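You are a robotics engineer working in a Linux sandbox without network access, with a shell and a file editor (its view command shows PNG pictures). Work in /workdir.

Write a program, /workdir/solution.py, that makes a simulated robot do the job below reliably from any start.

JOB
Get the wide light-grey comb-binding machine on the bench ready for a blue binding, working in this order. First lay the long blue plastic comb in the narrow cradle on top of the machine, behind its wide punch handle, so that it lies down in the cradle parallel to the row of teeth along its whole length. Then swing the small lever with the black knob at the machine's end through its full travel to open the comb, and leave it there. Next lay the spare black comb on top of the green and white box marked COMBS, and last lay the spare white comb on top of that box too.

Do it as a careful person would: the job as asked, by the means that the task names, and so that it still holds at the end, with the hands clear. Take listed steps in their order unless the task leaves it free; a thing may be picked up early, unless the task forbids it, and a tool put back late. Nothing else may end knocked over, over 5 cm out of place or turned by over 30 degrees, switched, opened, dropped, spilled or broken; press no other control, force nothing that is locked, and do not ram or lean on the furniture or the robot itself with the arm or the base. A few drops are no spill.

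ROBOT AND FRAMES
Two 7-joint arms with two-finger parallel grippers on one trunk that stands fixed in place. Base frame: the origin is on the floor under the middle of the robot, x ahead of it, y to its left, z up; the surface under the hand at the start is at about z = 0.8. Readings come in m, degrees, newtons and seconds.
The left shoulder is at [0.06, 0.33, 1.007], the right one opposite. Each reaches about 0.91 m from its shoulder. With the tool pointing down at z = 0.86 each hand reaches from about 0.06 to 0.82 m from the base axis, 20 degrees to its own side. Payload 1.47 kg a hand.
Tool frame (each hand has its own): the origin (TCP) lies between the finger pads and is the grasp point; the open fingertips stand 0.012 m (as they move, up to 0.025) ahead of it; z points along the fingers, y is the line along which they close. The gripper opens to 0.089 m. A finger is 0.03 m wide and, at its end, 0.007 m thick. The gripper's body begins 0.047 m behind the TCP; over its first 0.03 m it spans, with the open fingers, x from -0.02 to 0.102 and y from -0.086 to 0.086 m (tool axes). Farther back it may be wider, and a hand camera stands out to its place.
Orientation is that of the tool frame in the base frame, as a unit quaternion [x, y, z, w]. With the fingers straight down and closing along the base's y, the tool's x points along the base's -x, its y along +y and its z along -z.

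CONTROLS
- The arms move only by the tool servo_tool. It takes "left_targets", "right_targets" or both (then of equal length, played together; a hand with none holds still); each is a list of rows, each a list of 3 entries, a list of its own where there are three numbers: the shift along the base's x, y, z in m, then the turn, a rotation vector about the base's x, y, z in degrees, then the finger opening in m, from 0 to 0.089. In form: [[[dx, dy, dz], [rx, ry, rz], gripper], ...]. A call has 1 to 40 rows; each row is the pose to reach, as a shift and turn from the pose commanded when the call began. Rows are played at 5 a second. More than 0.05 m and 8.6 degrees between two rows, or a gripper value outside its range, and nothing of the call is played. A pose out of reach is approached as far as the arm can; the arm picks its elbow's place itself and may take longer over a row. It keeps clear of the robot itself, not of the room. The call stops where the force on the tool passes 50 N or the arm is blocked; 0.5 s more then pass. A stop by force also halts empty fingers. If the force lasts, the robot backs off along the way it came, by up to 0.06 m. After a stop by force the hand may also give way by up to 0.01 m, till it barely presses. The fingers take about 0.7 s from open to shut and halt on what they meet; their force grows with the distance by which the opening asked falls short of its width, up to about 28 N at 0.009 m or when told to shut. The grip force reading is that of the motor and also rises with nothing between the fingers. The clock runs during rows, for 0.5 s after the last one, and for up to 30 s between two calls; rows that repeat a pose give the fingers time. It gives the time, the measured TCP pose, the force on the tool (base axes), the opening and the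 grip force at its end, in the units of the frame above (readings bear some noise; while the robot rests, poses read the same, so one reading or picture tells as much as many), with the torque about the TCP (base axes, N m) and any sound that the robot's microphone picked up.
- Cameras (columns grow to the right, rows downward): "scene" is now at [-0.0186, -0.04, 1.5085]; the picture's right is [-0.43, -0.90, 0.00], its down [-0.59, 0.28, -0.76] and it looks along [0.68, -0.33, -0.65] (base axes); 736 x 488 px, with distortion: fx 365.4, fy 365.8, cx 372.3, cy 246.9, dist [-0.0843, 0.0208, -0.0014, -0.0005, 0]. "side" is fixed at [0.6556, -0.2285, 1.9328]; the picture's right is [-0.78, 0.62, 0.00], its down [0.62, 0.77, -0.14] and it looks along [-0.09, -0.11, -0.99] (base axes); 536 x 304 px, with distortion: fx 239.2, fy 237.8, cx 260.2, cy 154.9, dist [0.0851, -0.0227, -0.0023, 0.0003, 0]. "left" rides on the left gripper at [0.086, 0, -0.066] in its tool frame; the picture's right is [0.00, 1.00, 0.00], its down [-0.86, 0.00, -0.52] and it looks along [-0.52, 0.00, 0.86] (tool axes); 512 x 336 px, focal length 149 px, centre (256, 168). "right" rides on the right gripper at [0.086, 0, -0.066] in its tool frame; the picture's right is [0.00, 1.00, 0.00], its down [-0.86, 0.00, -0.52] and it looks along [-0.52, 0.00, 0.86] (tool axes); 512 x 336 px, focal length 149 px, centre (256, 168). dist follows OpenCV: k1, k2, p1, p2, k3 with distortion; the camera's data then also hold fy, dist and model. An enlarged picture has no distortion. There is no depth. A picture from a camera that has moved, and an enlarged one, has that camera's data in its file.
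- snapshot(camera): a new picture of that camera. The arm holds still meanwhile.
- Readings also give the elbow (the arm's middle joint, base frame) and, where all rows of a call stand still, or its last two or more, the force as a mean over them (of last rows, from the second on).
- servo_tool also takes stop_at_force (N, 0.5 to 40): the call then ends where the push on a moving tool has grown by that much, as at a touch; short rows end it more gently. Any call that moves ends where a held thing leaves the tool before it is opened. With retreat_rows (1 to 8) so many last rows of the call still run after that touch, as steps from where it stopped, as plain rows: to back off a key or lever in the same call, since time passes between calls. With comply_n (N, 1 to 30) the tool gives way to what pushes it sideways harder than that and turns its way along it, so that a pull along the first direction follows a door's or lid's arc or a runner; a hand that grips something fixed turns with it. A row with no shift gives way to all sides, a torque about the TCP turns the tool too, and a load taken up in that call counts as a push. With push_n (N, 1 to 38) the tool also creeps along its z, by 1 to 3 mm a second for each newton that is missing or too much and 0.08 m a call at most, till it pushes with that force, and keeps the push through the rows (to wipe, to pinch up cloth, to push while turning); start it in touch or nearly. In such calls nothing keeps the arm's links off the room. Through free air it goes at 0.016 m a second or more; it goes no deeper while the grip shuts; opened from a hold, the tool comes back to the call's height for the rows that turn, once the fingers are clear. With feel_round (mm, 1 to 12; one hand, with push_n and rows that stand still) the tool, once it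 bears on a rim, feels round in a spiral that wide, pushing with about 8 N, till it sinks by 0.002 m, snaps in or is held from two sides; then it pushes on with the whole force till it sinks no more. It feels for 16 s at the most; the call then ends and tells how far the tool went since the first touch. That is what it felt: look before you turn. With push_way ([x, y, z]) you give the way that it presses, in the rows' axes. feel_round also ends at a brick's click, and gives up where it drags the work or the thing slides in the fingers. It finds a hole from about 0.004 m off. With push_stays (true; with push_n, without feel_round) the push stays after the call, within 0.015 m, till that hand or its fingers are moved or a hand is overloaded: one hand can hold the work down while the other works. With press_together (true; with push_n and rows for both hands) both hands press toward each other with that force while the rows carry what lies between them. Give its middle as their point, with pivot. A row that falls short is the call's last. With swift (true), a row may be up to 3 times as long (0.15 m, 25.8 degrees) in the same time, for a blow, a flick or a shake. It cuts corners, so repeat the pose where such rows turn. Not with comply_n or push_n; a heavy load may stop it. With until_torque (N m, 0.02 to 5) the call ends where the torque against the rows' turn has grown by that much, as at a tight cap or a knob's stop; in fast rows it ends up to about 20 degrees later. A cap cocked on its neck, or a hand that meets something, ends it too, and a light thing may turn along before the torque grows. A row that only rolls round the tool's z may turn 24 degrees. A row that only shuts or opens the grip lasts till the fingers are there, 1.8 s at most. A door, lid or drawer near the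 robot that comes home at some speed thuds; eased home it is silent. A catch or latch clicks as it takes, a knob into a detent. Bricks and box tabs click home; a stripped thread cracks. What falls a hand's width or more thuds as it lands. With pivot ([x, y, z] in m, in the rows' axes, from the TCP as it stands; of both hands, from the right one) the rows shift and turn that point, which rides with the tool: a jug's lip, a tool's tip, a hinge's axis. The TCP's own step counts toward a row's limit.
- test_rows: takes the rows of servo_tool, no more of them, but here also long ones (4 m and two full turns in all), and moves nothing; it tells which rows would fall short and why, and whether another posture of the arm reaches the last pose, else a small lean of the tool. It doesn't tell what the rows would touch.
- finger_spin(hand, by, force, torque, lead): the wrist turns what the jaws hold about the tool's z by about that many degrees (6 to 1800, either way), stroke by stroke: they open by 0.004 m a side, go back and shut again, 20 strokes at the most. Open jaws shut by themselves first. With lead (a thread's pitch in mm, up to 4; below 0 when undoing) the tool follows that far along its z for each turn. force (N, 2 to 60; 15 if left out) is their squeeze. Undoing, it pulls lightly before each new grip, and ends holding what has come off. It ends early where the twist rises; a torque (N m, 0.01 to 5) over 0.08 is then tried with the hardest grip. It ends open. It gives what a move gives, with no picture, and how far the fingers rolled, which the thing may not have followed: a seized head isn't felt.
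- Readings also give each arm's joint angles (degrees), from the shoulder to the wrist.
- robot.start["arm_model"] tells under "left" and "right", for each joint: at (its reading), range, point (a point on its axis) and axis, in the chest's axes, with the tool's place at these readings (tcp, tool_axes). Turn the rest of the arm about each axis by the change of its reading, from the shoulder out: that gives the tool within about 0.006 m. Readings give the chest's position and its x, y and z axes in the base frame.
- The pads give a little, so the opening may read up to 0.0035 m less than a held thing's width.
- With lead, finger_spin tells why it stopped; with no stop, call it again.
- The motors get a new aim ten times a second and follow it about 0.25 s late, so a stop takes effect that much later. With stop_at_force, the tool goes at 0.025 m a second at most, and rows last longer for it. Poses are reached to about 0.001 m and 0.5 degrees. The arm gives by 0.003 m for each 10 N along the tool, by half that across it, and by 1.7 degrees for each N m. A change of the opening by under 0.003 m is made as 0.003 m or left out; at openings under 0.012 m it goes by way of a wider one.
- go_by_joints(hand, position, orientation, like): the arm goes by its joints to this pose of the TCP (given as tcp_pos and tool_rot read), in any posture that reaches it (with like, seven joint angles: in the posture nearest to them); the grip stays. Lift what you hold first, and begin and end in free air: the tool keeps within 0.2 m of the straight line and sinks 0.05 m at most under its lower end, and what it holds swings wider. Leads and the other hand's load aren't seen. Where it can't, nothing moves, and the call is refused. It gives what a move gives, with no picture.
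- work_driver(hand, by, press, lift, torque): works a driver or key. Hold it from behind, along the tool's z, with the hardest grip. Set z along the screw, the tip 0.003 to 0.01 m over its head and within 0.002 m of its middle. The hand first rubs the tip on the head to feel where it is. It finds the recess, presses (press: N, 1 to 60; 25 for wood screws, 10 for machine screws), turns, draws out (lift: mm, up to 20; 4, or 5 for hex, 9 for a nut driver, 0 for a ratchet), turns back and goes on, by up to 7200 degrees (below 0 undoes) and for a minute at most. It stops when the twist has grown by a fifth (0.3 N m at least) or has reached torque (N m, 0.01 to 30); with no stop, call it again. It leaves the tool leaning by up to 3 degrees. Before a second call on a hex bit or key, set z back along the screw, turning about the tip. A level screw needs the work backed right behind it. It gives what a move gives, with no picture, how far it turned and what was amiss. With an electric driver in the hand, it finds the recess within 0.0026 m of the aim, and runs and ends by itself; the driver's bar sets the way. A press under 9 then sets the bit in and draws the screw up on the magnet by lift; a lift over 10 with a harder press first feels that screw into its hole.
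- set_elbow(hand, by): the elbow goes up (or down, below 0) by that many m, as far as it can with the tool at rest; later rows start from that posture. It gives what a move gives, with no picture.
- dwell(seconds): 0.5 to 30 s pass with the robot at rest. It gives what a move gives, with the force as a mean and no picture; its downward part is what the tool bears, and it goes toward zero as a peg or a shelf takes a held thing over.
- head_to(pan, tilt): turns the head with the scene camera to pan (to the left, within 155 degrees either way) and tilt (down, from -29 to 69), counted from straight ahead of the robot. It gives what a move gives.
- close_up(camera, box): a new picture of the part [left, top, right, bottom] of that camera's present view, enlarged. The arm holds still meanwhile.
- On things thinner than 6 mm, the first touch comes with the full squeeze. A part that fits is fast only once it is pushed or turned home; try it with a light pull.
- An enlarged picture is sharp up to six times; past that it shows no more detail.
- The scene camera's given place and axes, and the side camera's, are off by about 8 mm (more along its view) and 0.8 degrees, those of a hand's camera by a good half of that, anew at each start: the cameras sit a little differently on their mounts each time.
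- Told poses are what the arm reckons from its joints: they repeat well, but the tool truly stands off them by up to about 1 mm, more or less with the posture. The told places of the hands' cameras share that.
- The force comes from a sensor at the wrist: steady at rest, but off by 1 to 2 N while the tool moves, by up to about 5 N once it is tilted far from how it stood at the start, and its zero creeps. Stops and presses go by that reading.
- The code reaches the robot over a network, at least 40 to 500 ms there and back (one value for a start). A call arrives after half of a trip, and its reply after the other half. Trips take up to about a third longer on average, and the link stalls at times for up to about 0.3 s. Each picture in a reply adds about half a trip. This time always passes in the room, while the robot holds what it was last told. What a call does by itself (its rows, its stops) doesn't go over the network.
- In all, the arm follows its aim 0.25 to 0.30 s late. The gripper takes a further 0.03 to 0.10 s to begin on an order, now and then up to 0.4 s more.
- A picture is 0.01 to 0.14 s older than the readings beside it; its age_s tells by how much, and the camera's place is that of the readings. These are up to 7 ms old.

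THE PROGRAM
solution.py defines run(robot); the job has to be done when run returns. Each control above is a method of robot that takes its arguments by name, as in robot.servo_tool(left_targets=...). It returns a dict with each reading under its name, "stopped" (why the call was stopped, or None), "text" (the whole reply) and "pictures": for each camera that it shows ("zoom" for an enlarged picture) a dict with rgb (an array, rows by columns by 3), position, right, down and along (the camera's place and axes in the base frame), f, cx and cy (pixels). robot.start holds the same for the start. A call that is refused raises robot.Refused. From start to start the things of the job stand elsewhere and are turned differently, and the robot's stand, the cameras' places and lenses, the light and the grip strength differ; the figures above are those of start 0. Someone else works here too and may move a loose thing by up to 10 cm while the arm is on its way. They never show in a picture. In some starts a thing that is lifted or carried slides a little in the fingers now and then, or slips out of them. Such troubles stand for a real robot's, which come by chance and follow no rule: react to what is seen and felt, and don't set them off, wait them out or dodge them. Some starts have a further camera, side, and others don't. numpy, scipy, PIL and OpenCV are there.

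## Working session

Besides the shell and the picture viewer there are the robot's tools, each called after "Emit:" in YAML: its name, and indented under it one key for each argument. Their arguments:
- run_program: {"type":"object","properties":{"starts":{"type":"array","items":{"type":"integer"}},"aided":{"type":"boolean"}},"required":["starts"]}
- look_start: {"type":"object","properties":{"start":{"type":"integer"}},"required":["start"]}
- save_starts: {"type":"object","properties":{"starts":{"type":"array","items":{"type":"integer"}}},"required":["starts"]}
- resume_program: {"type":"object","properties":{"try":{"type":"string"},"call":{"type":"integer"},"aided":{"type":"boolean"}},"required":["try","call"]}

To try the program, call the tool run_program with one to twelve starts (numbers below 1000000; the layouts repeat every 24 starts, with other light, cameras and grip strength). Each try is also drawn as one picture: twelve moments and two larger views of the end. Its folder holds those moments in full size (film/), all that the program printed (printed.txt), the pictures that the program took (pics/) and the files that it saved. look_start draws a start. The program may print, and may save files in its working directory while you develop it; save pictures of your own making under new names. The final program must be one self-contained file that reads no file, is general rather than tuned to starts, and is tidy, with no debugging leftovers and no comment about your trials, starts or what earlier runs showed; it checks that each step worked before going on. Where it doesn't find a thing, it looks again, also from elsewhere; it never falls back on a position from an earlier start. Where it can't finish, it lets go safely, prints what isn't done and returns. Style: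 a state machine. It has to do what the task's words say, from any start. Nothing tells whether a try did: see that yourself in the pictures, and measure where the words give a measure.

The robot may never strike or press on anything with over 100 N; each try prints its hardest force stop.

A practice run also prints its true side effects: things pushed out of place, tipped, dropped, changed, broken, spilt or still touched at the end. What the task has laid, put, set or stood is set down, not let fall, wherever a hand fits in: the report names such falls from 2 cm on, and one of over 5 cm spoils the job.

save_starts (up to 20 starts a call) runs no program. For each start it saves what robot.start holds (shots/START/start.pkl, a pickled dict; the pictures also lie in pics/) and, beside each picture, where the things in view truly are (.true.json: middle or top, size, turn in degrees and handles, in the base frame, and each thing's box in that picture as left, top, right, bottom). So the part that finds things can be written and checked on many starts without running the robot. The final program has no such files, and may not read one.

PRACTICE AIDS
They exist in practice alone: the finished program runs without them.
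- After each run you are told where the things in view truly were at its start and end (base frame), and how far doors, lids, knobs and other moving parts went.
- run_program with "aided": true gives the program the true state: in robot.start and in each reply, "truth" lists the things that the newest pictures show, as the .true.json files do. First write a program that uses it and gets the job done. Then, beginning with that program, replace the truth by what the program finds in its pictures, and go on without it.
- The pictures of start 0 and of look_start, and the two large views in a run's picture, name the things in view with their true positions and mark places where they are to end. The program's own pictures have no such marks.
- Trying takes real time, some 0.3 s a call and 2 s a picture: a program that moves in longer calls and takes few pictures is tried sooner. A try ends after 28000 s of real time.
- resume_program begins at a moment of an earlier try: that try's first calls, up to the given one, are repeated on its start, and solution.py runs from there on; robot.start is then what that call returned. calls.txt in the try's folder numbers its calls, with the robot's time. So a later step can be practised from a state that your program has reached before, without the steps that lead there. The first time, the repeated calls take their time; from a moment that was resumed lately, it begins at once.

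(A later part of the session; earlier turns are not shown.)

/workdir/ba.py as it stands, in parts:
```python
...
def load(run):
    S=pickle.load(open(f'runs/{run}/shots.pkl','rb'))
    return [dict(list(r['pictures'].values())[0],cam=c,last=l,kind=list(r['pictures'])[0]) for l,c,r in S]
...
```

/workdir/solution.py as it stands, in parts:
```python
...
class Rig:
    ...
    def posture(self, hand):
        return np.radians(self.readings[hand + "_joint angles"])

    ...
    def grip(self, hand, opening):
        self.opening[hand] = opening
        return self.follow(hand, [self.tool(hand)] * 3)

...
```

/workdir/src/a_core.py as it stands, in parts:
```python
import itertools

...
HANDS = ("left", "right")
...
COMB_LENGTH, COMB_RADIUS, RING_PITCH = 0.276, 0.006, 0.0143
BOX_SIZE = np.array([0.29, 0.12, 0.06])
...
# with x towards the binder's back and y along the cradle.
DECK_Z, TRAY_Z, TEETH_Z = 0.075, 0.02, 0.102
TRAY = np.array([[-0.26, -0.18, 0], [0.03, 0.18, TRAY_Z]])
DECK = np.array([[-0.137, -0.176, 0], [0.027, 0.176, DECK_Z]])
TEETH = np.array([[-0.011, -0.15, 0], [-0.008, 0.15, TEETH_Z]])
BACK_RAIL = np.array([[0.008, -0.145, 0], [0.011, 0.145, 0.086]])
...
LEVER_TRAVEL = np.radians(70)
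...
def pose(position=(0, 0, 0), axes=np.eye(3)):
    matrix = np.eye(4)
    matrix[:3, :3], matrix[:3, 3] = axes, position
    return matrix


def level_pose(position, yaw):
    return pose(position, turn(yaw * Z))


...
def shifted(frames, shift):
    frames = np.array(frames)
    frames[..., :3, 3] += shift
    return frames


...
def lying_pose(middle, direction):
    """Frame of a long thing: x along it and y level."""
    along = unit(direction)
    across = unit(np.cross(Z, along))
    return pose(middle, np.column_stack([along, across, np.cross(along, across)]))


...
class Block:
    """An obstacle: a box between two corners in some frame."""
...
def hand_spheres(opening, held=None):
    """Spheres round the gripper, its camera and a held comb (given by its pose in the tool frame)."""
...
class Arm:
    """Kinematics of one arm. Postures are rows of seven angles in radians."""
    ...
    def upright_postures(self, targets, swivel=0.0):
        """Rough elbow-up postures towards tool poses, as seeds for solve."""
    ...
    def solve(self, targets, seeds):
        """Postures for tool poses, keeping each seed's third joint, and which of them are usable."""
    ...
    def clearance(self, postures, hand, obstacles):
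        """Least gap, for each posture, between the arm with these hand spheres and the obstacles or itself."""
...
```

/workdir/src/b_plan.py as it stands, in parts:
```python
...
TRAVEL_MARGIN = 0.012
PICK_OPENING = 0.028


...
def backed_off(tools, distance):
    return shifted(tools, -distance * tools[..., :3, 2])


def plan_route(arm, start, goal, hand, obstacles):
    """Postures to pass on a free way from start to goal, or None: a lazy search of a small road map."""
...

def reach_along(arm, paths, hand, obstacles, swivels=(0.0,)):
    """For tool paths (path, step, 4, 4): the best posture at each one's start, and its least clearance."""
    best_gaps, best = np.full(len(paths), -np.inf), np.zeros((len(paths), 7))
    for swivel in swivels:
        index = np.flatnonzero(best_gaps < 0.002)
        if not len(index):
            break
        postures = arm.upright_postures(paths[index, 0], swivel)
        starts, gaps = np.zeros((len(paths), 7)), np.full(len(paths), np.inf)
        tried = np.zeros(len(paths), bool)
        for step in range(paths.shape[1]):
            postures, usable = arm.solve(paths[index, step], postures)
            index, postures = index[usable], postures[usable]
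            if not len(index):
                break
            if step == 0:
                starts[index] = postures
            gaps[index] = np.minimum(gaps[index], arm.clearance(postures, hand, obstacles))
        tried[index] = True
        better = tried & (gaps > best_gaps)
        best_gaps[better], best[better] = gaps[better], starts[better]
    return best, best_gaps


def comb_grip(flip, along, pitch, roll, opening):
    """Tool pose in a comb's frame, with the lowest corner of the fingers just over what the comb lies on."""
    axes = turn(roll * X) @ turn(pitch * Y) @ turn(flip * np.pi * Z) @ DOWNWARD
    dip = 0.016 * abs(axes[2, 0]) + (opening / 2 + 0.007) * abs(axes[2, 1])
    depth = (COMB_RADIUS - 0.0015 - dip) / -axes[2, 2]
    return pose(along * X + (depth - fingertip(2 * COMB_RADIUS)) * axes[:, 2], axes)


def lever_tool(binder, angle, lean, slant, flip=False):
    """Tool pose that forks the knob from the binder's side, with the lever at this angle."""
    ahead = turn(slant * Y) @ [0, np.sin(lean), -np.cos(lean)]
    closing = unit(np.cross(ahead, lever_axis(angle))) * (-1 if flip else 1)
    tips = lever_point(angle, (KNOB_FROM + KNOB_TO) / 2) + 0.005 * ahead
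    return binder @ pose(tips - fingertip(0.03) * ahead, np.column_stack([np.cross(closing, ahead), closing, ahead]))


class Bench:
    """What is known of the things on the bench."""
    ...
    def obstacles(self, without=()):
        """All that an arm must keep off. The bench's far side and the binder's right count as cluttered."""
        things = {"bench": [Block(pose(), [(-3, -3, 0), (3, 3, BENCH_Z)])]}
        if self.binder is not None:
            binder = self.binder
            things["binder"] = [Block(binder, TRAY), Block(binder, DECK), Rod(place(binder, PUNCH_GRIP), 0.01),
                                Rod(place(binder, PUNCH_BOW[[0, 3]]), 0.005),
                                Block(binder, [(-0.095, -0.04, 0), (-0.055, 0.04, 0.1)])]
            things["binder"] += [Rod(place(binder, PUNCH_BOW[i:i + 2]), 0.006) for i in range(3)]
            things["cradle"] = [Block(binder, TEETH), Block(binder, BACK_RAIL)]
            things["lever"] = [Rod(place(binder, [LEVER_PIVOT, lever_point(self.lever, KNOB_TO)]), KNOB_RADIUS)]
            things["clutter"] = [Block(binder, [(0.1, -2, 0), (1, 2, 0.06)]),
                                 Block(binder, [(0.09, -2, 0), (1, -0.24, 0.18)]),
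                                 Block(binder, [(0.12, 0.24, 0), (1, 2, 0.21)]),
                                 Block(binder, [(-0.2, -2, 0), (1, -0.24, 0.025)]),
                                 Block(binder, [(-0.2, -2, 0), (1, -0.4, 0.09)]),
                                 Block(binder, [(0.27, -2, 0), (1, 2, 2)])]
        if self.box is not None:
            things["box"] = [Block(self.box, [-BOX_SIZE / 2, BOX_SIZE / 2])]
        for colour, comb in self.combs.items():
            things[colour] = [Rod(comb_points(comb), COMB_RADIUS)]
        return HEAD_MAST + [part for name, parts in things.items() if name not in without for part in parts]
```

```bash
cd /workdir
python3 - <<'E'
s=open('src/b_plan.py').read()
a=s.index('def reach_along');b=s.index('def comb_grip')
s=s[:a]+'''def reach_along(arm, paths, hand, obstacles, swivels=(0.0,), ends_resting=False):
    """For tool paths (path, step, 4, 4): the best posture at each one's start, and its least clearance.

    A path that ends resting on something only has to be free of it at its last step.
    """
    best_gaps, best = np.full(len(paths), -np.inf), np.zeros((len(paths), 7))
    for swivel in swivels:
        index = np.flatnonzero(best_gaps < AMPLE_GAP / 2)
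        starts, gaps = np.zeros((len(paths), 7)), np.full(len(paths), np.inf)
        for step in range(paths.shape[1]):
            if len(index):
                seeds = postures if step else arm.upright_postures(paths[index, 0], swivel)
                postures, usable = arm.solve(paths[index, step], seeds)
                index, postures = index[usable], postures[usable]
            if len(index):
                found = arm.clearance(postures, hand, obstacles)
                if step == 0:
                    starts[index] = postures
                if ends_resting and step == paths.shape[1] - 1:
                    found[found > -0.0002] = np.inf
                gaps[index] = np.minimum(gaps[index], found)
        better = index[gaps[index] > best_gaps[index]]
        best_gaps[better], best[better] = gaps[better], starts[better]
    return best, best_gaps


def cramp(gaps):
    """Cost of a clearance: none when it is ample, endless when there is none."""
    return np.where(gaps > 0, 2 * np.clip(1 - gaps / AMPLE_GAP, 0, 1), np.inf)


def pick_path(tool):
    return np.array([backed_off(tool, distance) for distance in (HOVER, 0.04, 0.01, 0)])


def lay_path(tool):
    return np.array([shifted(tool, height * Z) for height in (HOVER, 0.012, 0.002)])


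'''+s[b:]
s=s.replace("PICK_OPENING = 0.028\n","AMPLE_GAP = 0.01\nHOVER = 0.07\nSWIVELS = np.radians([0, 35, -35])\nPICK_OPENING, TIGHT_OPENING, RELEASE_OPENING = 0.028, 0.02, 0.017\n")
s=s.replace("import itertools","import collections\nimport itertools")
s+='''

Grasp = collections.namedtuple("Grasp", "cost hand grip opening posture")
Laying = collections.namedtuple("Laying", "cost target tool posture")


def plan_laying(arm, held, targets, obstacles):
    """The easiest of the (cost, comb pose) targets for a comb held at this pose in the tool frame, or None."""
    ends = [(cost, target @ level_pose((0, 0, 0), flip)) for cost, target in targets for flip in (0, np.pi)]
    tools = [end @ np.linalg.inv(held) for _, end in ends]
    postures, gaps = reach_along(arm, np.array([lay_path(tool) for tool in tools]), hand_spheres(RELEASE_OPENING, held),
                                 obstacles, SWIVELS, ends_resting=True)
    costs = np.array([cost for cost, _ in ends]) + cramp(gaps) + strain(postures)
    best = np.argmin(costs)
    return Laying(costs[best], ends[best][1], tools[best], postures[best]) if np.isfinite(costs[best]) else None


def strain(postures):
    """Cost of postures that are nearly stretched out, swivelled or near the end of the wrist's roll."""
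    degrees = np.abs(np.degrees(postures))
    return np.clip(55 - degrees[:, 3], 0, None) / 25 + degrees[:, 2] / 70 + np.clip(degrees[:, 6] - 130, 0, None) / 60


def plan_grasp(arms, comb, targets, obstacles, hand_costs, level_only):
    """The easiest way to take a comb so that it can then be laid on one of the targets, or None."""
    options = []
    rolls = (0,) if level_only else (0, 8, -8, 14, -14, 19, -19)
    for flip, along, pitch, roll in itertools.product((0, 1), (0, 0.04, -0.04, 0.075, -0.075, 0.105, -0.105),
                                                      (0, 10, -10, 20, -20, 30, -30), rolls):
        opening = TIGHT_OPENING if roll else PICK_OPENING
        cost = 100 * along ** 2 + abs(along) * 4 + abs(pitch) / 25 + abs(roll) / 5 + (2 if roll else 0)
        options.append((cost, opening, comb_grip(flip, along, np.radians(pitch), np.radians(roll), opening)))
    best = None
    for opening in (PICK_OPENING, TIGHT_OPENING):
        found = []
        for hand, hand_cost in hand_costs.items():
            some = [(cost + hand_cost, grip) for cost, width, grip in options
                    if width == opening and (best is None or cost + hand_cost < best.cost)]
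            if some and np.linalg.norm(comb[:3, 3] - arms[hand].shoulder) < 1.05:
                postures, gaps = reach_along(arms[hand], np.array([pick_path(comb @ grip) for _, grip in some]),
                                             hand_spheres(opening), obstacles, SWIVELS, ends_resting=True)
                found += [Grasp(cost + extra, hand, grip, opening, posture) for (cost, grip), extra, posture
                          in zip(some, cramp(gaps) + strain(postures), postures) if np.isfinite(extra)]
        for grasp in sorted(found, key=lambda grasp: grasp.cost):
            if best is not None and grasp.cost >= best.cost:
                break
            laying = plan_laying(arms[grasp.hand], np.linalg.inv(grasp.grip), targets, obstacles)
            if laying is not None and (best is None or grasp.cost + laying.cost < best.cost):
                best = grasp._replace(cost=grasp.cost + laying.cost)
    return best


def plan_lever(arms, binder, angles, obstacles, hand_costs):
    """The easiest (hand, hold, posture) to fork the knob and take it through these angles, or None."""
    holds = list(itertools.product(np.radians([55, 45, 65, 35]), np.radians([0, -15, 15, -30, -45]), (True, False)))
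    swings = [[lever_tool(binder, angle, *hold) for angle in angles] for hold in holds]
    paths = np.array([[backed_off(swing[0], HOVER), *swing, backed_off(swing[-1], HOVER)] for swing in swings])
    oddness = np.array([abs(lean - np.radians(55)) + abs(slant) + (0 if flip else 1) for lean, slant, flip in holds])
    choices = []
    for hand, hand_cost in hand_costs.items():
        postures, gaps = reach_along(arms[hand], paths, hand_spheres(0.032), obstacles, SWIVELS)
        costs = hand_cost + oddness + cramp(gaps) + strain(postures)
        choices.append((costs.min(), hand, holds[costs.argmin()], postures[costs.argmin()]))
    best = min(choices, key=lambda choice: choice[0])
    return best[1:] if np.isfinite(best[0]) else None


def cradle_targets(binder):
    """The comb is let go with the fingertips on the cradle's rail, which is higher than its floor."""
    return [(0.0, binder @ lying_pose((0, 0, RAIL_Z + COMB_RADIUS), Y))]


def box_targets(box):
    """Places side by side along the box's top."""
    return [(abs(abs(side) - 0.021) * 40 + abs(skew) * 12, box @ level_pose((0, side, BOX_SIZE[2] / 2 + COMB_RADIUS), skew))
            for side, skew in [(side, 0) for side in (0.021, -0.021, 0.036, -0.036, 0)] + [(0, 0.2), (0, -0.2)]]
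'''
s=s.replace('''[(abs(abs(side) - 0.021) * 40 + abs(skew) * 12, box @ level_pose((0, side, BOX_SIZE[2] / 2 + COMB_RADIUS), skew))
            for side, skew in [(side, 0) for side in (0.021, -0.021, 0.036, -0.036, 0)] + [(0, 0.2), (0, -0.2)]]''','''[(abs(abs(side) - 0.021) * 40, box @ pose((0, side, BOX_SIZE[2] / 2 + COMB_RADIUS)))
            for side in (0.021, -0.021, 0.038, -0.038, 0)]''')
open('src/b_plan.py','w').write(s)
s=open('src/a_core.py').read()
s=s.replace("import itertools","import collections\nimport itertools")
s=s.replace("DECK_Z, TRAY_Z, TEETH_Z = 0.075, 0.02, 0.102","TRAY_Z, DECK_Z, RAIL_Z = 0.02, 0.075, 0.092")
s=s.replace("TEETH = np.array([[-0.011, -0.15, 0], [-0.008, 0.15, TEETH_Z]])","FRONT_RAIL = np.array([[-0.011, -0.15, 0], [-0.008, 0.15, RAIL_Z]])")
open('src/a_core.py','w').write(s)
s=open('src/b_plan.py').read().replace("Block(binder, TEETH)","Block(binder, FRONT_RAIL)");open('src/b_plan.py','w').write(s)
E
cat > lay.py <<'E'
import json,glob,pickle,numpy as np
def things(s):
    th={}
    for f in glob.glob(f'shots/{s}/pics/*.true.json'):
        for t in json.load(open(f))['things']: th[(t['name'],tuple(t.get('centre',t.get('top'))))]=t
    return list(th.values())
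def layout(s):
    th=things(s%24);c=[t for t in th if t['name']=='comb cradle'][0];b=[t for t in th if t['name']=='comb box'][0]
    return c['top'][:2],np.radians(c['yaw']+90),b['centre'],np.radians(b['yaw'])
E
cat > tplan.py <<'E'
import time,sys
from lay import *
for f in ('a_core','b_plan'): exec(open(f'src/{f}.py').read())
def desc(g):
    if g is None: return 'NONE'
    z=g.grip[:3,2];tip=g.grip[:3,3]+0.025*z
    return f'{g.hand[0]} c{g.cost:.1f} s{tip[0]*1000:.0f} p{np.degrees(np.arcsin(z[0])):.0f} r{np.degrees(np.arcsin(z[1])):.0f} q{np.degrees(g.posture[[2,3,6]]).round().astype(int).tolist()}'
for s in map(int,sys.argv[1:]):
    st=pickle.load(open(f'shots/{s}/start.pkl','rb'));arms={h:Arm(st,h) for h in HANDS}
    c,a,bc,ba=layout(s);b=Bench();b.binder=B=level_pose([*c,0.8],a);b.box=level_pose(bc,ba)
    b.combs=dict(blue=B@lying_pose([-0.32,0,0.006],Y),black=B@lying_pose([-0.13,0.24,0.006],X),white=B@lying_pose([-0.13,0.28,0.006],X))
    out=[];t=time.time();hc=dict(left=0,right=0)
    for col in b.combs:
        tg=cradle_targets(B) if col=='blue' else box_targets(b.box)
        g=plan_grasp(arms,b.combs[col],tg,b.obstacles([col]),hc,col=='blue');out.append(desc(g))
        if g:
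            l=plan_laying(arms[g.hand],np.linalg.inv(g.grip),tg,b.obstacles([col]));b.combs[col]=l.target
            w=plan_route(arms[g.hand],g.posture,l.posture,hand_spheres(0.012,np.linalg.inv(g.grip)),b.obstacles([col]))
            out[-1]+=f' J4={np.degrees(l.posture[3]):.0f} w{None if w is None else len(w)}'
        if col=='blue':
            L=plan_lever(arms,B,np.linspace(0,LEVER_TRAVEL,5),b.obstacles(['lever']),hc);b.lever=LEVER_TRAVEL
            out.append('NONE' if L is None else f'{L[0][0]} {np.degrees(L[1][:2]).round()} {L[1][2]}')
    print(s,' | '.join(out),f'{time.time()-t:.0f}s',flush=True)
E
OMP_NUM_THREADS=1 python3 tplan.py $(seq 0 2 23) > v/p0.txt & OMP_NUM_THREADS=1 python3 tplan.py $(seq 1 2 23) > v/p1.txt; wait; sort -n v/p0.txt v/p1.txt
```

```text
0 r c0.0 s0 p0 r0 q[0, 153, 127] J4=78 w2 | r [55.  0.] True | r c1.5 s-42 p30 r0 q[0, 119, 89] J4=100 w1 | r c0.5 s40 p0 r0 q[0, 60, -136] J4=52 w2 8s
1 r c0.0 s0 p0 r0 q[0, 146, -38] J4=77 w2 | r [55.  0.] True | l c0.3 s-40 p0 r0 q[0, 139, 21] J4=149 w1 | l c0.0 s0 p0 r0 q[0, 134, 14] J4=154 w1 8s
2 l c0.0 s0 p0 r0 q[0, 146, -38] J4=77 w2 | r [55.  0.] True | l c0.3 s-40 p0 r0 q[0, 143, 6] J4=158 w1 | l c0.0 s0 p0 r0 q[0, 136, 0] J4=150 w1 7s
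3 l c0.0 s0 p0 r0 q[0, 156, -64] J4=78 w2 | r [55.  0.] True | l c0.3 s-40 p0 r0 q[0, 131, -15] J4=133 w1 | l c0.0 s0 p0 r0 q[0, 120, -18] J4=125 w1 7s
4 l c0.0 s0 p0 r0 q[0, 151, -31] J4=91 w3 | r [55.  0.] True | l c0.3 s-40 p0 r0 q[0, 152, 7] J4=152 w1 | l c0.0 s0 p0 r0 q[0, 146, 0] J4=145 w1 8s
5 l c0.0 s0 p0 r0 q[0, 135, -24] J4=72 w3 | r [55.  0.] True | l c0.3 s-40 p0 r0 q[0, 147, 24] J4=156 w1 | l c0.0 s0 p0 r0 q[0, 143, 16] J4=161 w1 7s
6 r c0.0 s0 p0 r0 q[0, 146, -38] J4=77 w2 | r [55.  0.] True | l c0.3 s-40 p0 r0 q[0, 139, 21] J4=157 w1 | l c0.0 s0 p0 r0 q[0, 134, 14] J4=150 w1 8s
7 l c0.0 s0 p0 r0 q[0, 160, -105] J4=82 w2 | r [55.  0.] True | l c0.7 s-40 p10 r0 q[0, 123, -46] J4=93 w1 | l c0.0 s0 p0 r0 q[0, 97, -37] J4=84 w1 7s
8 l c0.0 s0 p0 r0 q[0, 161, -84] J4=83 w2 | r [55.  0.] True | l c0.7 s-40 p10 r0 q[0, 135, -35] J4=105 w1 | l c0.0 s0 p0 r0 q[0, 111, -28] J4=77 w1 7s
9 l c0.0 s0 p0 r0 q[0, 156, -64] J4=78 w2 | r [55.  0.] True | l c0.3 s-40 p0 r0 q[0, 131, -15] J4=118 w1 | l c5.9 s0 p-10 r14 q[0, 110, 1] J4=109 w1 11s
10 l c0.0 s0 p0 r0 q[0, 143, -27] J4=83 w3 | r [55.  0.] True | l c0.3 s-40 p0 r0 q[0, 151, 16] J4=152 w1 | l c0.3 s40 p0 r0 q[0, 137, 7] J4=142 w1 7s
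11 l c0.0 s0 p0 r0 q[0, 160, -105] J4=82 w2 | r [55.  0.] True | l c0.7 s-40 p10 r0 q[0, 123, -46] J4=98 w1 | l c0.0 s0 p0 r0 q[0, 97, -37] J4=86 w1 7s
12 r c0.0 s0 p0 r0 q[0, 146, -50] J4=67 w2 | r [55.  0.] True | l c0.3 s-40 p0 r0 q[0, 125, 24] J4=149 w1 | l c0.0 s0 p0 r0 q[0, 120, 18] J4=140 w1 6s
13 r c0.0 s0 p0 r0 q[0, 153, 127] J4=78 w2 | r [55.  0.] True | r c1.5 s-42 p30 r0 q[0, 119, -91] J4=69 w2 | r c1.1 s-40 p20 r0 q[0, 105, -108] J4=72 w2 11s
14 l c0.0 s0 p0 r0 q[0, 160, -105] J4=82 w2 | r [55.  0.] True | l c0.7 s-40 p10 r0 q[0, 123, -46] J4=85 w1 | l c0.3 s-40 p0 r0 q[0, 105, -40] J4=66 w1 7s
15 r c0.0 s0 p0 r0 q[0, 154, -40] J4=88 w3 | r [55.  0.] True | r c1.5 s-42 p30 r0 q[0, 114, -85] J4=80 w1 | r c5.4 s-41 p20 r8 q[-35, 111, -114] J4=72 w1 10s
16 l c0.0 s0 p0 r0 q[0, 151, -31] J4=91 w3 | r [55.  0.] True | l c0.3 s-40 p0 r0 q[0, 152, 7] J4=144 w1 | l c0.0 s0 p0 r0 q[0, 146, 0] J4=143 w1 8s
17 l c0.0 s0 p0 r0 q[0, 146, -38] J4=77 w2 | r [55.  0.] True | l c0.3 s-40 p0 r0 q[0, 143, 6] J4=140 w1 | l c5.3 s0 p0 r14 q[0, 134, 20] J4=135 w1 11s
18 r c0.0 s0 p0 r0 q[0, 154, 127] J4=79 w2 | r [55.  0.] True | r c1.5 s-42 p30 r0 q[0, 120, -90] J4=72 w2 | r c0.5 s-0 p-10 r0 q[0, 53, 42] J4=53 w1 9s
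19 r c0.0 s0 p0 r0 q[0, 146, -38] J4=77 w2 | r [55.  0.] True | l c0.3 s-40 p0 r0 q[0, 139, 21] J4=146 w1 | l c0.0 s0 p0 r0 q[0, 134, 14] J4=148 w1 8s
20 l c0.0 s0 p0 r0 q[0, 146, -38] J4=77 w2 | r [55.  0.] True | l c0.3 s-40 p0 r0 q[0, 143, 6] J4=140 w1 | l c0.0 s0 p0 r0 q[0, 136, 0] J4=140 w1 7s
21 l c0.0 s0 p0 r0 q[0, 146, -38] J4=77 w2 | r [55.  0.] True | l c0.3 s-40 p0 r0 q[0, 143, 6] J4=149 w1 | l c0.0 s0 p0 r0 q[0, 136, 0] J4=144 w1 7s
22 r c0.0 s0 p0 r0 q[0, 146, -38] J4=77 w2 | r [55.  0.] True | l c0.3 s-40 p0 r0 q[0, 139, 21] J4=141 w1 | l c0.3 s40 p0 r0 q[0, 125, 13] J4=127 w1 8s
23 l c0.0 s0 p0 r0 q[0, 161, -84] J4=83 w2 | r [55.  0.] True | l c0.7 s-40 p10 r0 q[0, 135, -35] J4=121 w1 | l c0.0 s0 p0 r0 q[0, 111, -29] J4=107 w1 6s
```

```bash
cd /workdir && wc -l src/*.py *.py && cat src/a_core.py
```

```text
  258 src/a_core.py
  225 src/b_plan.py
   81 src/c_rig.py
   18 src/dev_util.py
   44 src/exp1.py
   49 ba.py
   27 base.py
   14 k0.py
   46 kin.py
    9 lay.py
    7 meas.py
   14 mont.py
   39 ov.py
   17 rect.py
  531 solution.py
   15 tab.py
   23 tplan.py
 1417 total
import collections
import itertools

import cv2
import numpy as np
from scipy import ndimage, optimize
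from scipy.sparse import csgraph
from scipy.spatial.transform import Rotation

HANDS = ("left", "right")
X, Y, Z = np.eye(3)
BENCH_Z = 0.8
FULL_OPENING = 0.089

# Sizes of the things of the job, in metres.
COMB_LENGTH, COMB_RADIUS, RING_PITCH = 0.276, 0.006, 0.0143
BOX_SIZE = np.array([0.29, 0.12, 0.06])

# The binder's own frame lies on the bench under the middle of the cradle,
# with x towards the binder's back and y along the cradle.
TRAY_Z, DECK_Z, RAIL_Z = 0.02, 0.075, 0.092
TRAY = np.array([[-0.26, -0.18, 0], [0.03, 0.18, TRAY_Z]])
DECK = np.array([[-0.137, -0.176, 0], [0.027, 0.176, DECK_Z]])
FRONT_RAIL = np.array([[-0.011, -0.15, 0], [-0.008, 0.15, RAIL_Z]])
BACK_RAIL = np.array([[0.008, -0.145, 0], [0.011, 0.145, 0.086]])
PUNCH_GRIP = np.array([[-0.192, -0.1, 0.258], [-0.192, 0.1, 0.258]])
PUNCH_BOW = np.array([[-0.075, -0.16, 0.091], [-0.192, -0.15, 0.258],
                      [-0.192, 0.15, 0.258], [-0.075, 0.16, 0.091]])
LEVER_PIVOT = np.array([-0.01, -0.188, 0.05])
LEVER_TRAVEL = np.radians(70)
KNOB_FROM, KNOB_TO, KNOB_RADIUS = 0.08, 0.115, 0.011

# Capsules round the right arm held straight up: link, two ends from the shoulder, radius.
LINK_CAPSULES = [
    (0, (0, 0, -0.26), (0, 0, 0), 0.052), (0, (0, -0.02, 0), (0, 0.03, 0), 0.052),
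    (1, (0, 0.065, 0), (0, 0.06, 0.08), 0.05), (1, (0, 0.06, 0.08), (0, 0, 0.17), 0.048),
    (2, (0, 0, 0.19), (0.052, 0, 0.293), 0.05), (2, (0.052, -0.07, 0.293), (0.052, 0.02, 0.293), 0.048),
    (3, (0.052, -0.07, 0.293), (-0.025, -0.06, 0.37), 0.042), (3, (-0.025, 0, 0.38), (-0.025, 0, 0.49), 0.046),
    (4, (-0.025, 0, 0.49), (-0.025, -0.06, 0.56), 0.035), (4, (-0.025, -0.06, 0.56), (-0.025, -0.05, 0.635), 0.036),
    (5, (-0.025, -0.045, 0.635), (-0.025, 0.015, 0.635), 0.042), (5, (-0.025, 0, 0.635), (-0.101, 0, 0.645), 0.042),
    (5, (-0.101, 0, 0.645), (-0.101, 0, 0.73), 0.041)]
LINK_MARGIN = 0.012


class Trouble(Exception):
    """A step could not be carried out."""


# ---------------------------------------------------------------- geometry

def unit(v):
    v = np.asarray(v, float)
    return v / np.linalg.norm(v, axis=-1, keepdims=True)


def turn(vector):
    """Rotation matrix of a rotation vector in radians."""
    return Rotation.from_rotvec(vector).as_matrix()


def turn_between(first, second):
    """Rotation vector, in base axes, that takes one orientation to another."""
    return Rotation.from_matrix(second @ np.swapaxes(first, -1, -2)).as_rotvec()


def pose(position=(0, 0, 0), axes=np.eye(3)):
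    matrix = np.eye(4)
    matrix[:3, :3], matrix[:3, 3] = axes, position
    return matrix


def level_pose(position, yaw):
    return pose(position, turn(yaw * Z))


def yaw_of(frame):
    return np.arctan2(frame[1, 0], frame[0, 0])


def shifted(frames, shift):
    frames = np.array(frames)
    frames[..., :3, 3] += shift
    return frames


def place(frame, points):
    return np.asarray(points, float) @ frame[:3, :3].T + frame[:3, 3]


def local(frame, points):
    return (np.asarray(points, float) - frame[:3, 3]) @ frame[:3, :3]


def lying_pose(middle, direction):
    """Frame of a long thing: x along it and y level."""
    along = unit(direction)
    across = unit(np.cross(Z, along))
    return pose(middle, np.column_stack([along, across, np.cross(along, across)]))


def comb_points(comb, count=2):
    return place(comb, np.outer(np.linspace(-0.5, 0.5, count), COMB_LENGTH * X))


def lever_axis(angle):
    return np.array([-np.sin(angle), 0, np.cos(angle)])


def lever_point(angle, radius):
    return LEVER_PIVOT + radius * lever_axis(angle)


class Block:
    """An obstacle: a box between two corners in some frame."""

    def __init__(self, frame, corners):
        self.frame = frame
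        self.middle, self.half = np.mean(corners, 0), np.ptp(corners, axis=0) / 2

    def distance(self, points):
        out = np.abs(local(self.frame, points) - self.middle) - self.half
        return np.linalg.norm(np.maximum(out, 0), axis=-1) + np.minimum(out.max(-1), 0)


class Rod:
    """An obstacle: a capsule between two points."""

    def __init__(self, ends, radius):
        self.start, self.span, self.radius = np.array(ends[0]), np.subtract(ends[1], ends[0]), radius

    def distance(self, points):
        out = points - self.start
        part = np.clip(out @ self.span / (self.span @ self.span), 0, 1)
        return np.linalg.norm(out - part[..., None] * self.span, axis=-1) - self.radius


# ---------------------------------------------------------------- the robot's shape and reach

def fingertip(opening):
    """How far the fingertips stand ahead of the TCP; the fingers swing on a linkage."""
    return np.sqrt(0.055 ** 2 - (opening / 2 - 0.009) ** 2) - 0.03


def finger_spheres(opening):
    """Spheres (x, y, z, radius) that fill both fingers, in the tool frame."""
    face, tip = opening / 2, fingertip(opening)
    knuckle = turn(-np.arcsin((face - 0.009) / 0.055) * X) @ [0, 0.019, 0.043] + [0, 0.035, -0.091]
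    one = [(x, face + 0.0035, tip - back, 0.0035) for x in (-0.0125, 0, 0.0125) for back in (0.0035, 0.02, 0.037)]
    one += [(0, face + 0.0075, tip - back, 0.007) for back in (0.018, 0.028, 0.038)]
    one += [(0, face + out, tip - back, 0.009) for out, back in ((0.011, 0.046), (0.018, 0.054), (0.026, 0.061))]
    one += [(*knuckle, 0.009)]
    return np.vstack([one, np.multiply(one, [1, -1, 1, 1])])


def hand_spheres(opening, held=None):
    """Spheres round the gripper, its camera and a held comb (given by its pose in the tool frame)."""
    body = [(x, y, -0.062, 0.02) for x in (-0.011, 0.011) for y in (-0.036, 0, 0.036)]
    body += [(0, y, z, 0.043) for y in (-0.016, 0.016) for z in (-0.1, -0.135)]
    body += [(0.086, 0, -0.076, 0.028), (0.055, 0, -0.105, 0.018)]
    parts = [finger_spheres(opening), body]
    if held is not None:
        parts.append(np.column_stack([comb_points(held, 21), np.full(21, COMB_RADIUS)]))
    return np.vstack(parts)


class Arm:
    """Kinematics of one arm. Postures are rows of seven angles in radians."""

    def __init__(self, start, hand):
        model = start["arm_model"][hand]
        frame = pose(start["chest position"], np.transpose(start["chest axes"]))
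        points, axes = [], []
        for point, axis, angle in zip(np.array(model["point"]), unit(model["axis"]), np.radians(model["at"])):
            points.append(place(frame, point))
            axes.append(frame[:3, :3] @ axis)
            back = turn(-angle * axis)
            frame = frame @ pose(point - back @ point, back)
        self.points, self.axes = np.array(points), unit(axes)
        self.tool = frame @ pose(model["tcp"], Rotation.from_matrix(np.transpose(model["tool_axes"])).as_matrix())
        self.limits = np.radians(model["range"])
        self.shoulder, self.sense = self.points[0], np.sign(self.axes[0, 2])
        spheres = [(link, *(centre * [1, self.sense, 1] + self.shoulder), radius + LINK_MARGIN)
                   for link, first, last, radius in LINK_CAPSULES
                   for centre in np.linspace(first, last, int(np.linalg.norm(np.subtract(first, last)) / 0.03) + 2)]
        self.sphere_links, self.spheres = np.array(spheres)[:, 0].astype(int), np.array(spheres)[:, 1:]

    def link_frames(self, postures):
        """Motion of each link away from the straight posture: posture, link, 4, 4."""
        postures = np.atleast_2d(postures)
        frames = np.zeros((len(postures), 7, 4, 4))
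        frames[..., 3, 3] = 1
        frames[..., :3, :3] = turn((postures[..., None] * self.axes).reshape(-1, 3)).reshape(-1, 7, 3, 3)
        frames[..., :3, 3] = self.points - np.einsum("nkij,kj->nki", frames[..., :3, :3], self.points)
        for link in range(1, 7):
            frames[:, link] = frames[:, link - 1] @ frames[:, link]
        return frames

    def tool_poses(self, postures):
        return self.link_frames(postures)[:, 6] @ self.tool

    def upright_postures(self, targets, swivel=0.0):
        """Rough elbow-up postures towards tool poses, as seeds for solve."""
        wrist = targets[:, :3, 3] - 0.247 * targets[:, :3, 2] - self.shoulder
        seeds = np.tile([0, 0.3, 0, 1.5, 0, 1.3, 0], (len(targets), 1))
        seeds[:, 0], seeds[:, 2] = self.sense * np.arctan2(wrist[:, 1], wrist[:, 0]), swivel
        wanted = np.einsum("nji,nj->ni", self.tool_poses(seeds)[:, :3, :3], targets[:, :3, 0])
        seeds[:, 6] = self.sense * np.arctan2(wanted[:, 1], wanted[:, 0])
        return seeds

    def solve(self, targets, seeds):
        """Postures for tool poses, keeping each seed's third joint, and which of them are usable."""
        postures = np.array(np.broadcast_to(seeds, (len(targets), 7)))
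        free, busy = [0, 1, 3, 4, 5, 6], np.arange(len(targets))
        for _ in range(25):
            frames = self.link_frames(postures[busy])
            tools = frames[:, 6] @ self.tool
            error = np.hstack([targets[busy, :3, 3] - tools[:, :3, 3],
                               0.3 * turn_between(tools[:, :3, :3], targets[busy, :3, :3])])
            axes = np.einsum("nkij,kj->nki", frames[..., :3, :3], self.axes)
            points = np.einsum("nkij,kj->nki", frames[..., :3, :3], self.points) + frames[..., :3, 3]
            rates = np.concatenate([np.cross(axes, tools[:, None, :3, 3] - points), 0.3 * axes], 2)[:, free]
            step = np.linalg.solve(rates @ rates.transpose(0, 2, 1) + 1e-4 * np.eye(6), rates @ error[..., None])[..., 0]
            postures[busy[:, None], free] += step / np.maximum(1, np.abs(step).max(1, keepdims=True) / 0.4)
            busy = busy[np.linalg.norm(error, axis=1) > 1e-4]
            if not len(busy):
                break
        slack = np.radians(8)
        usable = np.all((postures > self.limits[:, 0] + slack) & (postures < self.limits[:, 1] - slack), 1)
        usable &= postures[:, 3] > np.radians(28)
        usable[busy] = False
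        return postures, usable

    def link_spheres(self, frames):
        moved = frames[:, self.sphere_links]
        return np.einsum("nkij,kj->nki", moved[..., :3, :3], self.spheres[:, :3]) + moved[..., :3, 3]

    def rods(self, posture, opening):
        """The arm as obstacles, for the other arm to avoid."""
        frames = self.link_frames(posture)[0]
        mirror = np.array([1, self.sense, 1])
        rods = [Rod(place(frames[link], np.array([first, last]) * mirror + self.shoulder), radius + 0.02)
                for link, first, last, radius in LINK_CAPSULES]
        tool = frames[6] @ self.tool
        return rods + [Rod(place(tool, [(0.02, 0, -0.1), (0, 0, -0.04)]), 0.08 + opening / 3)]

    def clearance(self, postures, hand, obstacles):
        """Least gap, for each posture, between the arm with these hand spheres and the obstacles or itself."""
        frames = self.link_frames(postures)
        tools = frames[:, 6] @ self.tool
        links = self.link_spheres(frames)
        moving = self.sphere_links > 0
        centres = np.concatenate([links[:, moving], hand[:, :3] @ tools[:, :3, :3].transpose(0, 2, 1)
                                  + tools[:, None, :3, 3]], 1)
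        radii = np.concatenate([self.spheres[moving, 3], hand[:, 3]])
        gaps = np.min([obstacle.distance(centres) for obstacle in obstacles], 0) - radii
        far = np.concatenate([self.sphere_links[moving] > 3, np.ones(len(hand), bool)])
        column = Rod([self.shoulder - 0.26 * Z, self.shoulder + 0.03 * Z], 0.085)
        return np.minimum(gaps.min(1), (column.distance(centres[:, far]) - radii[far]).min(1))
```

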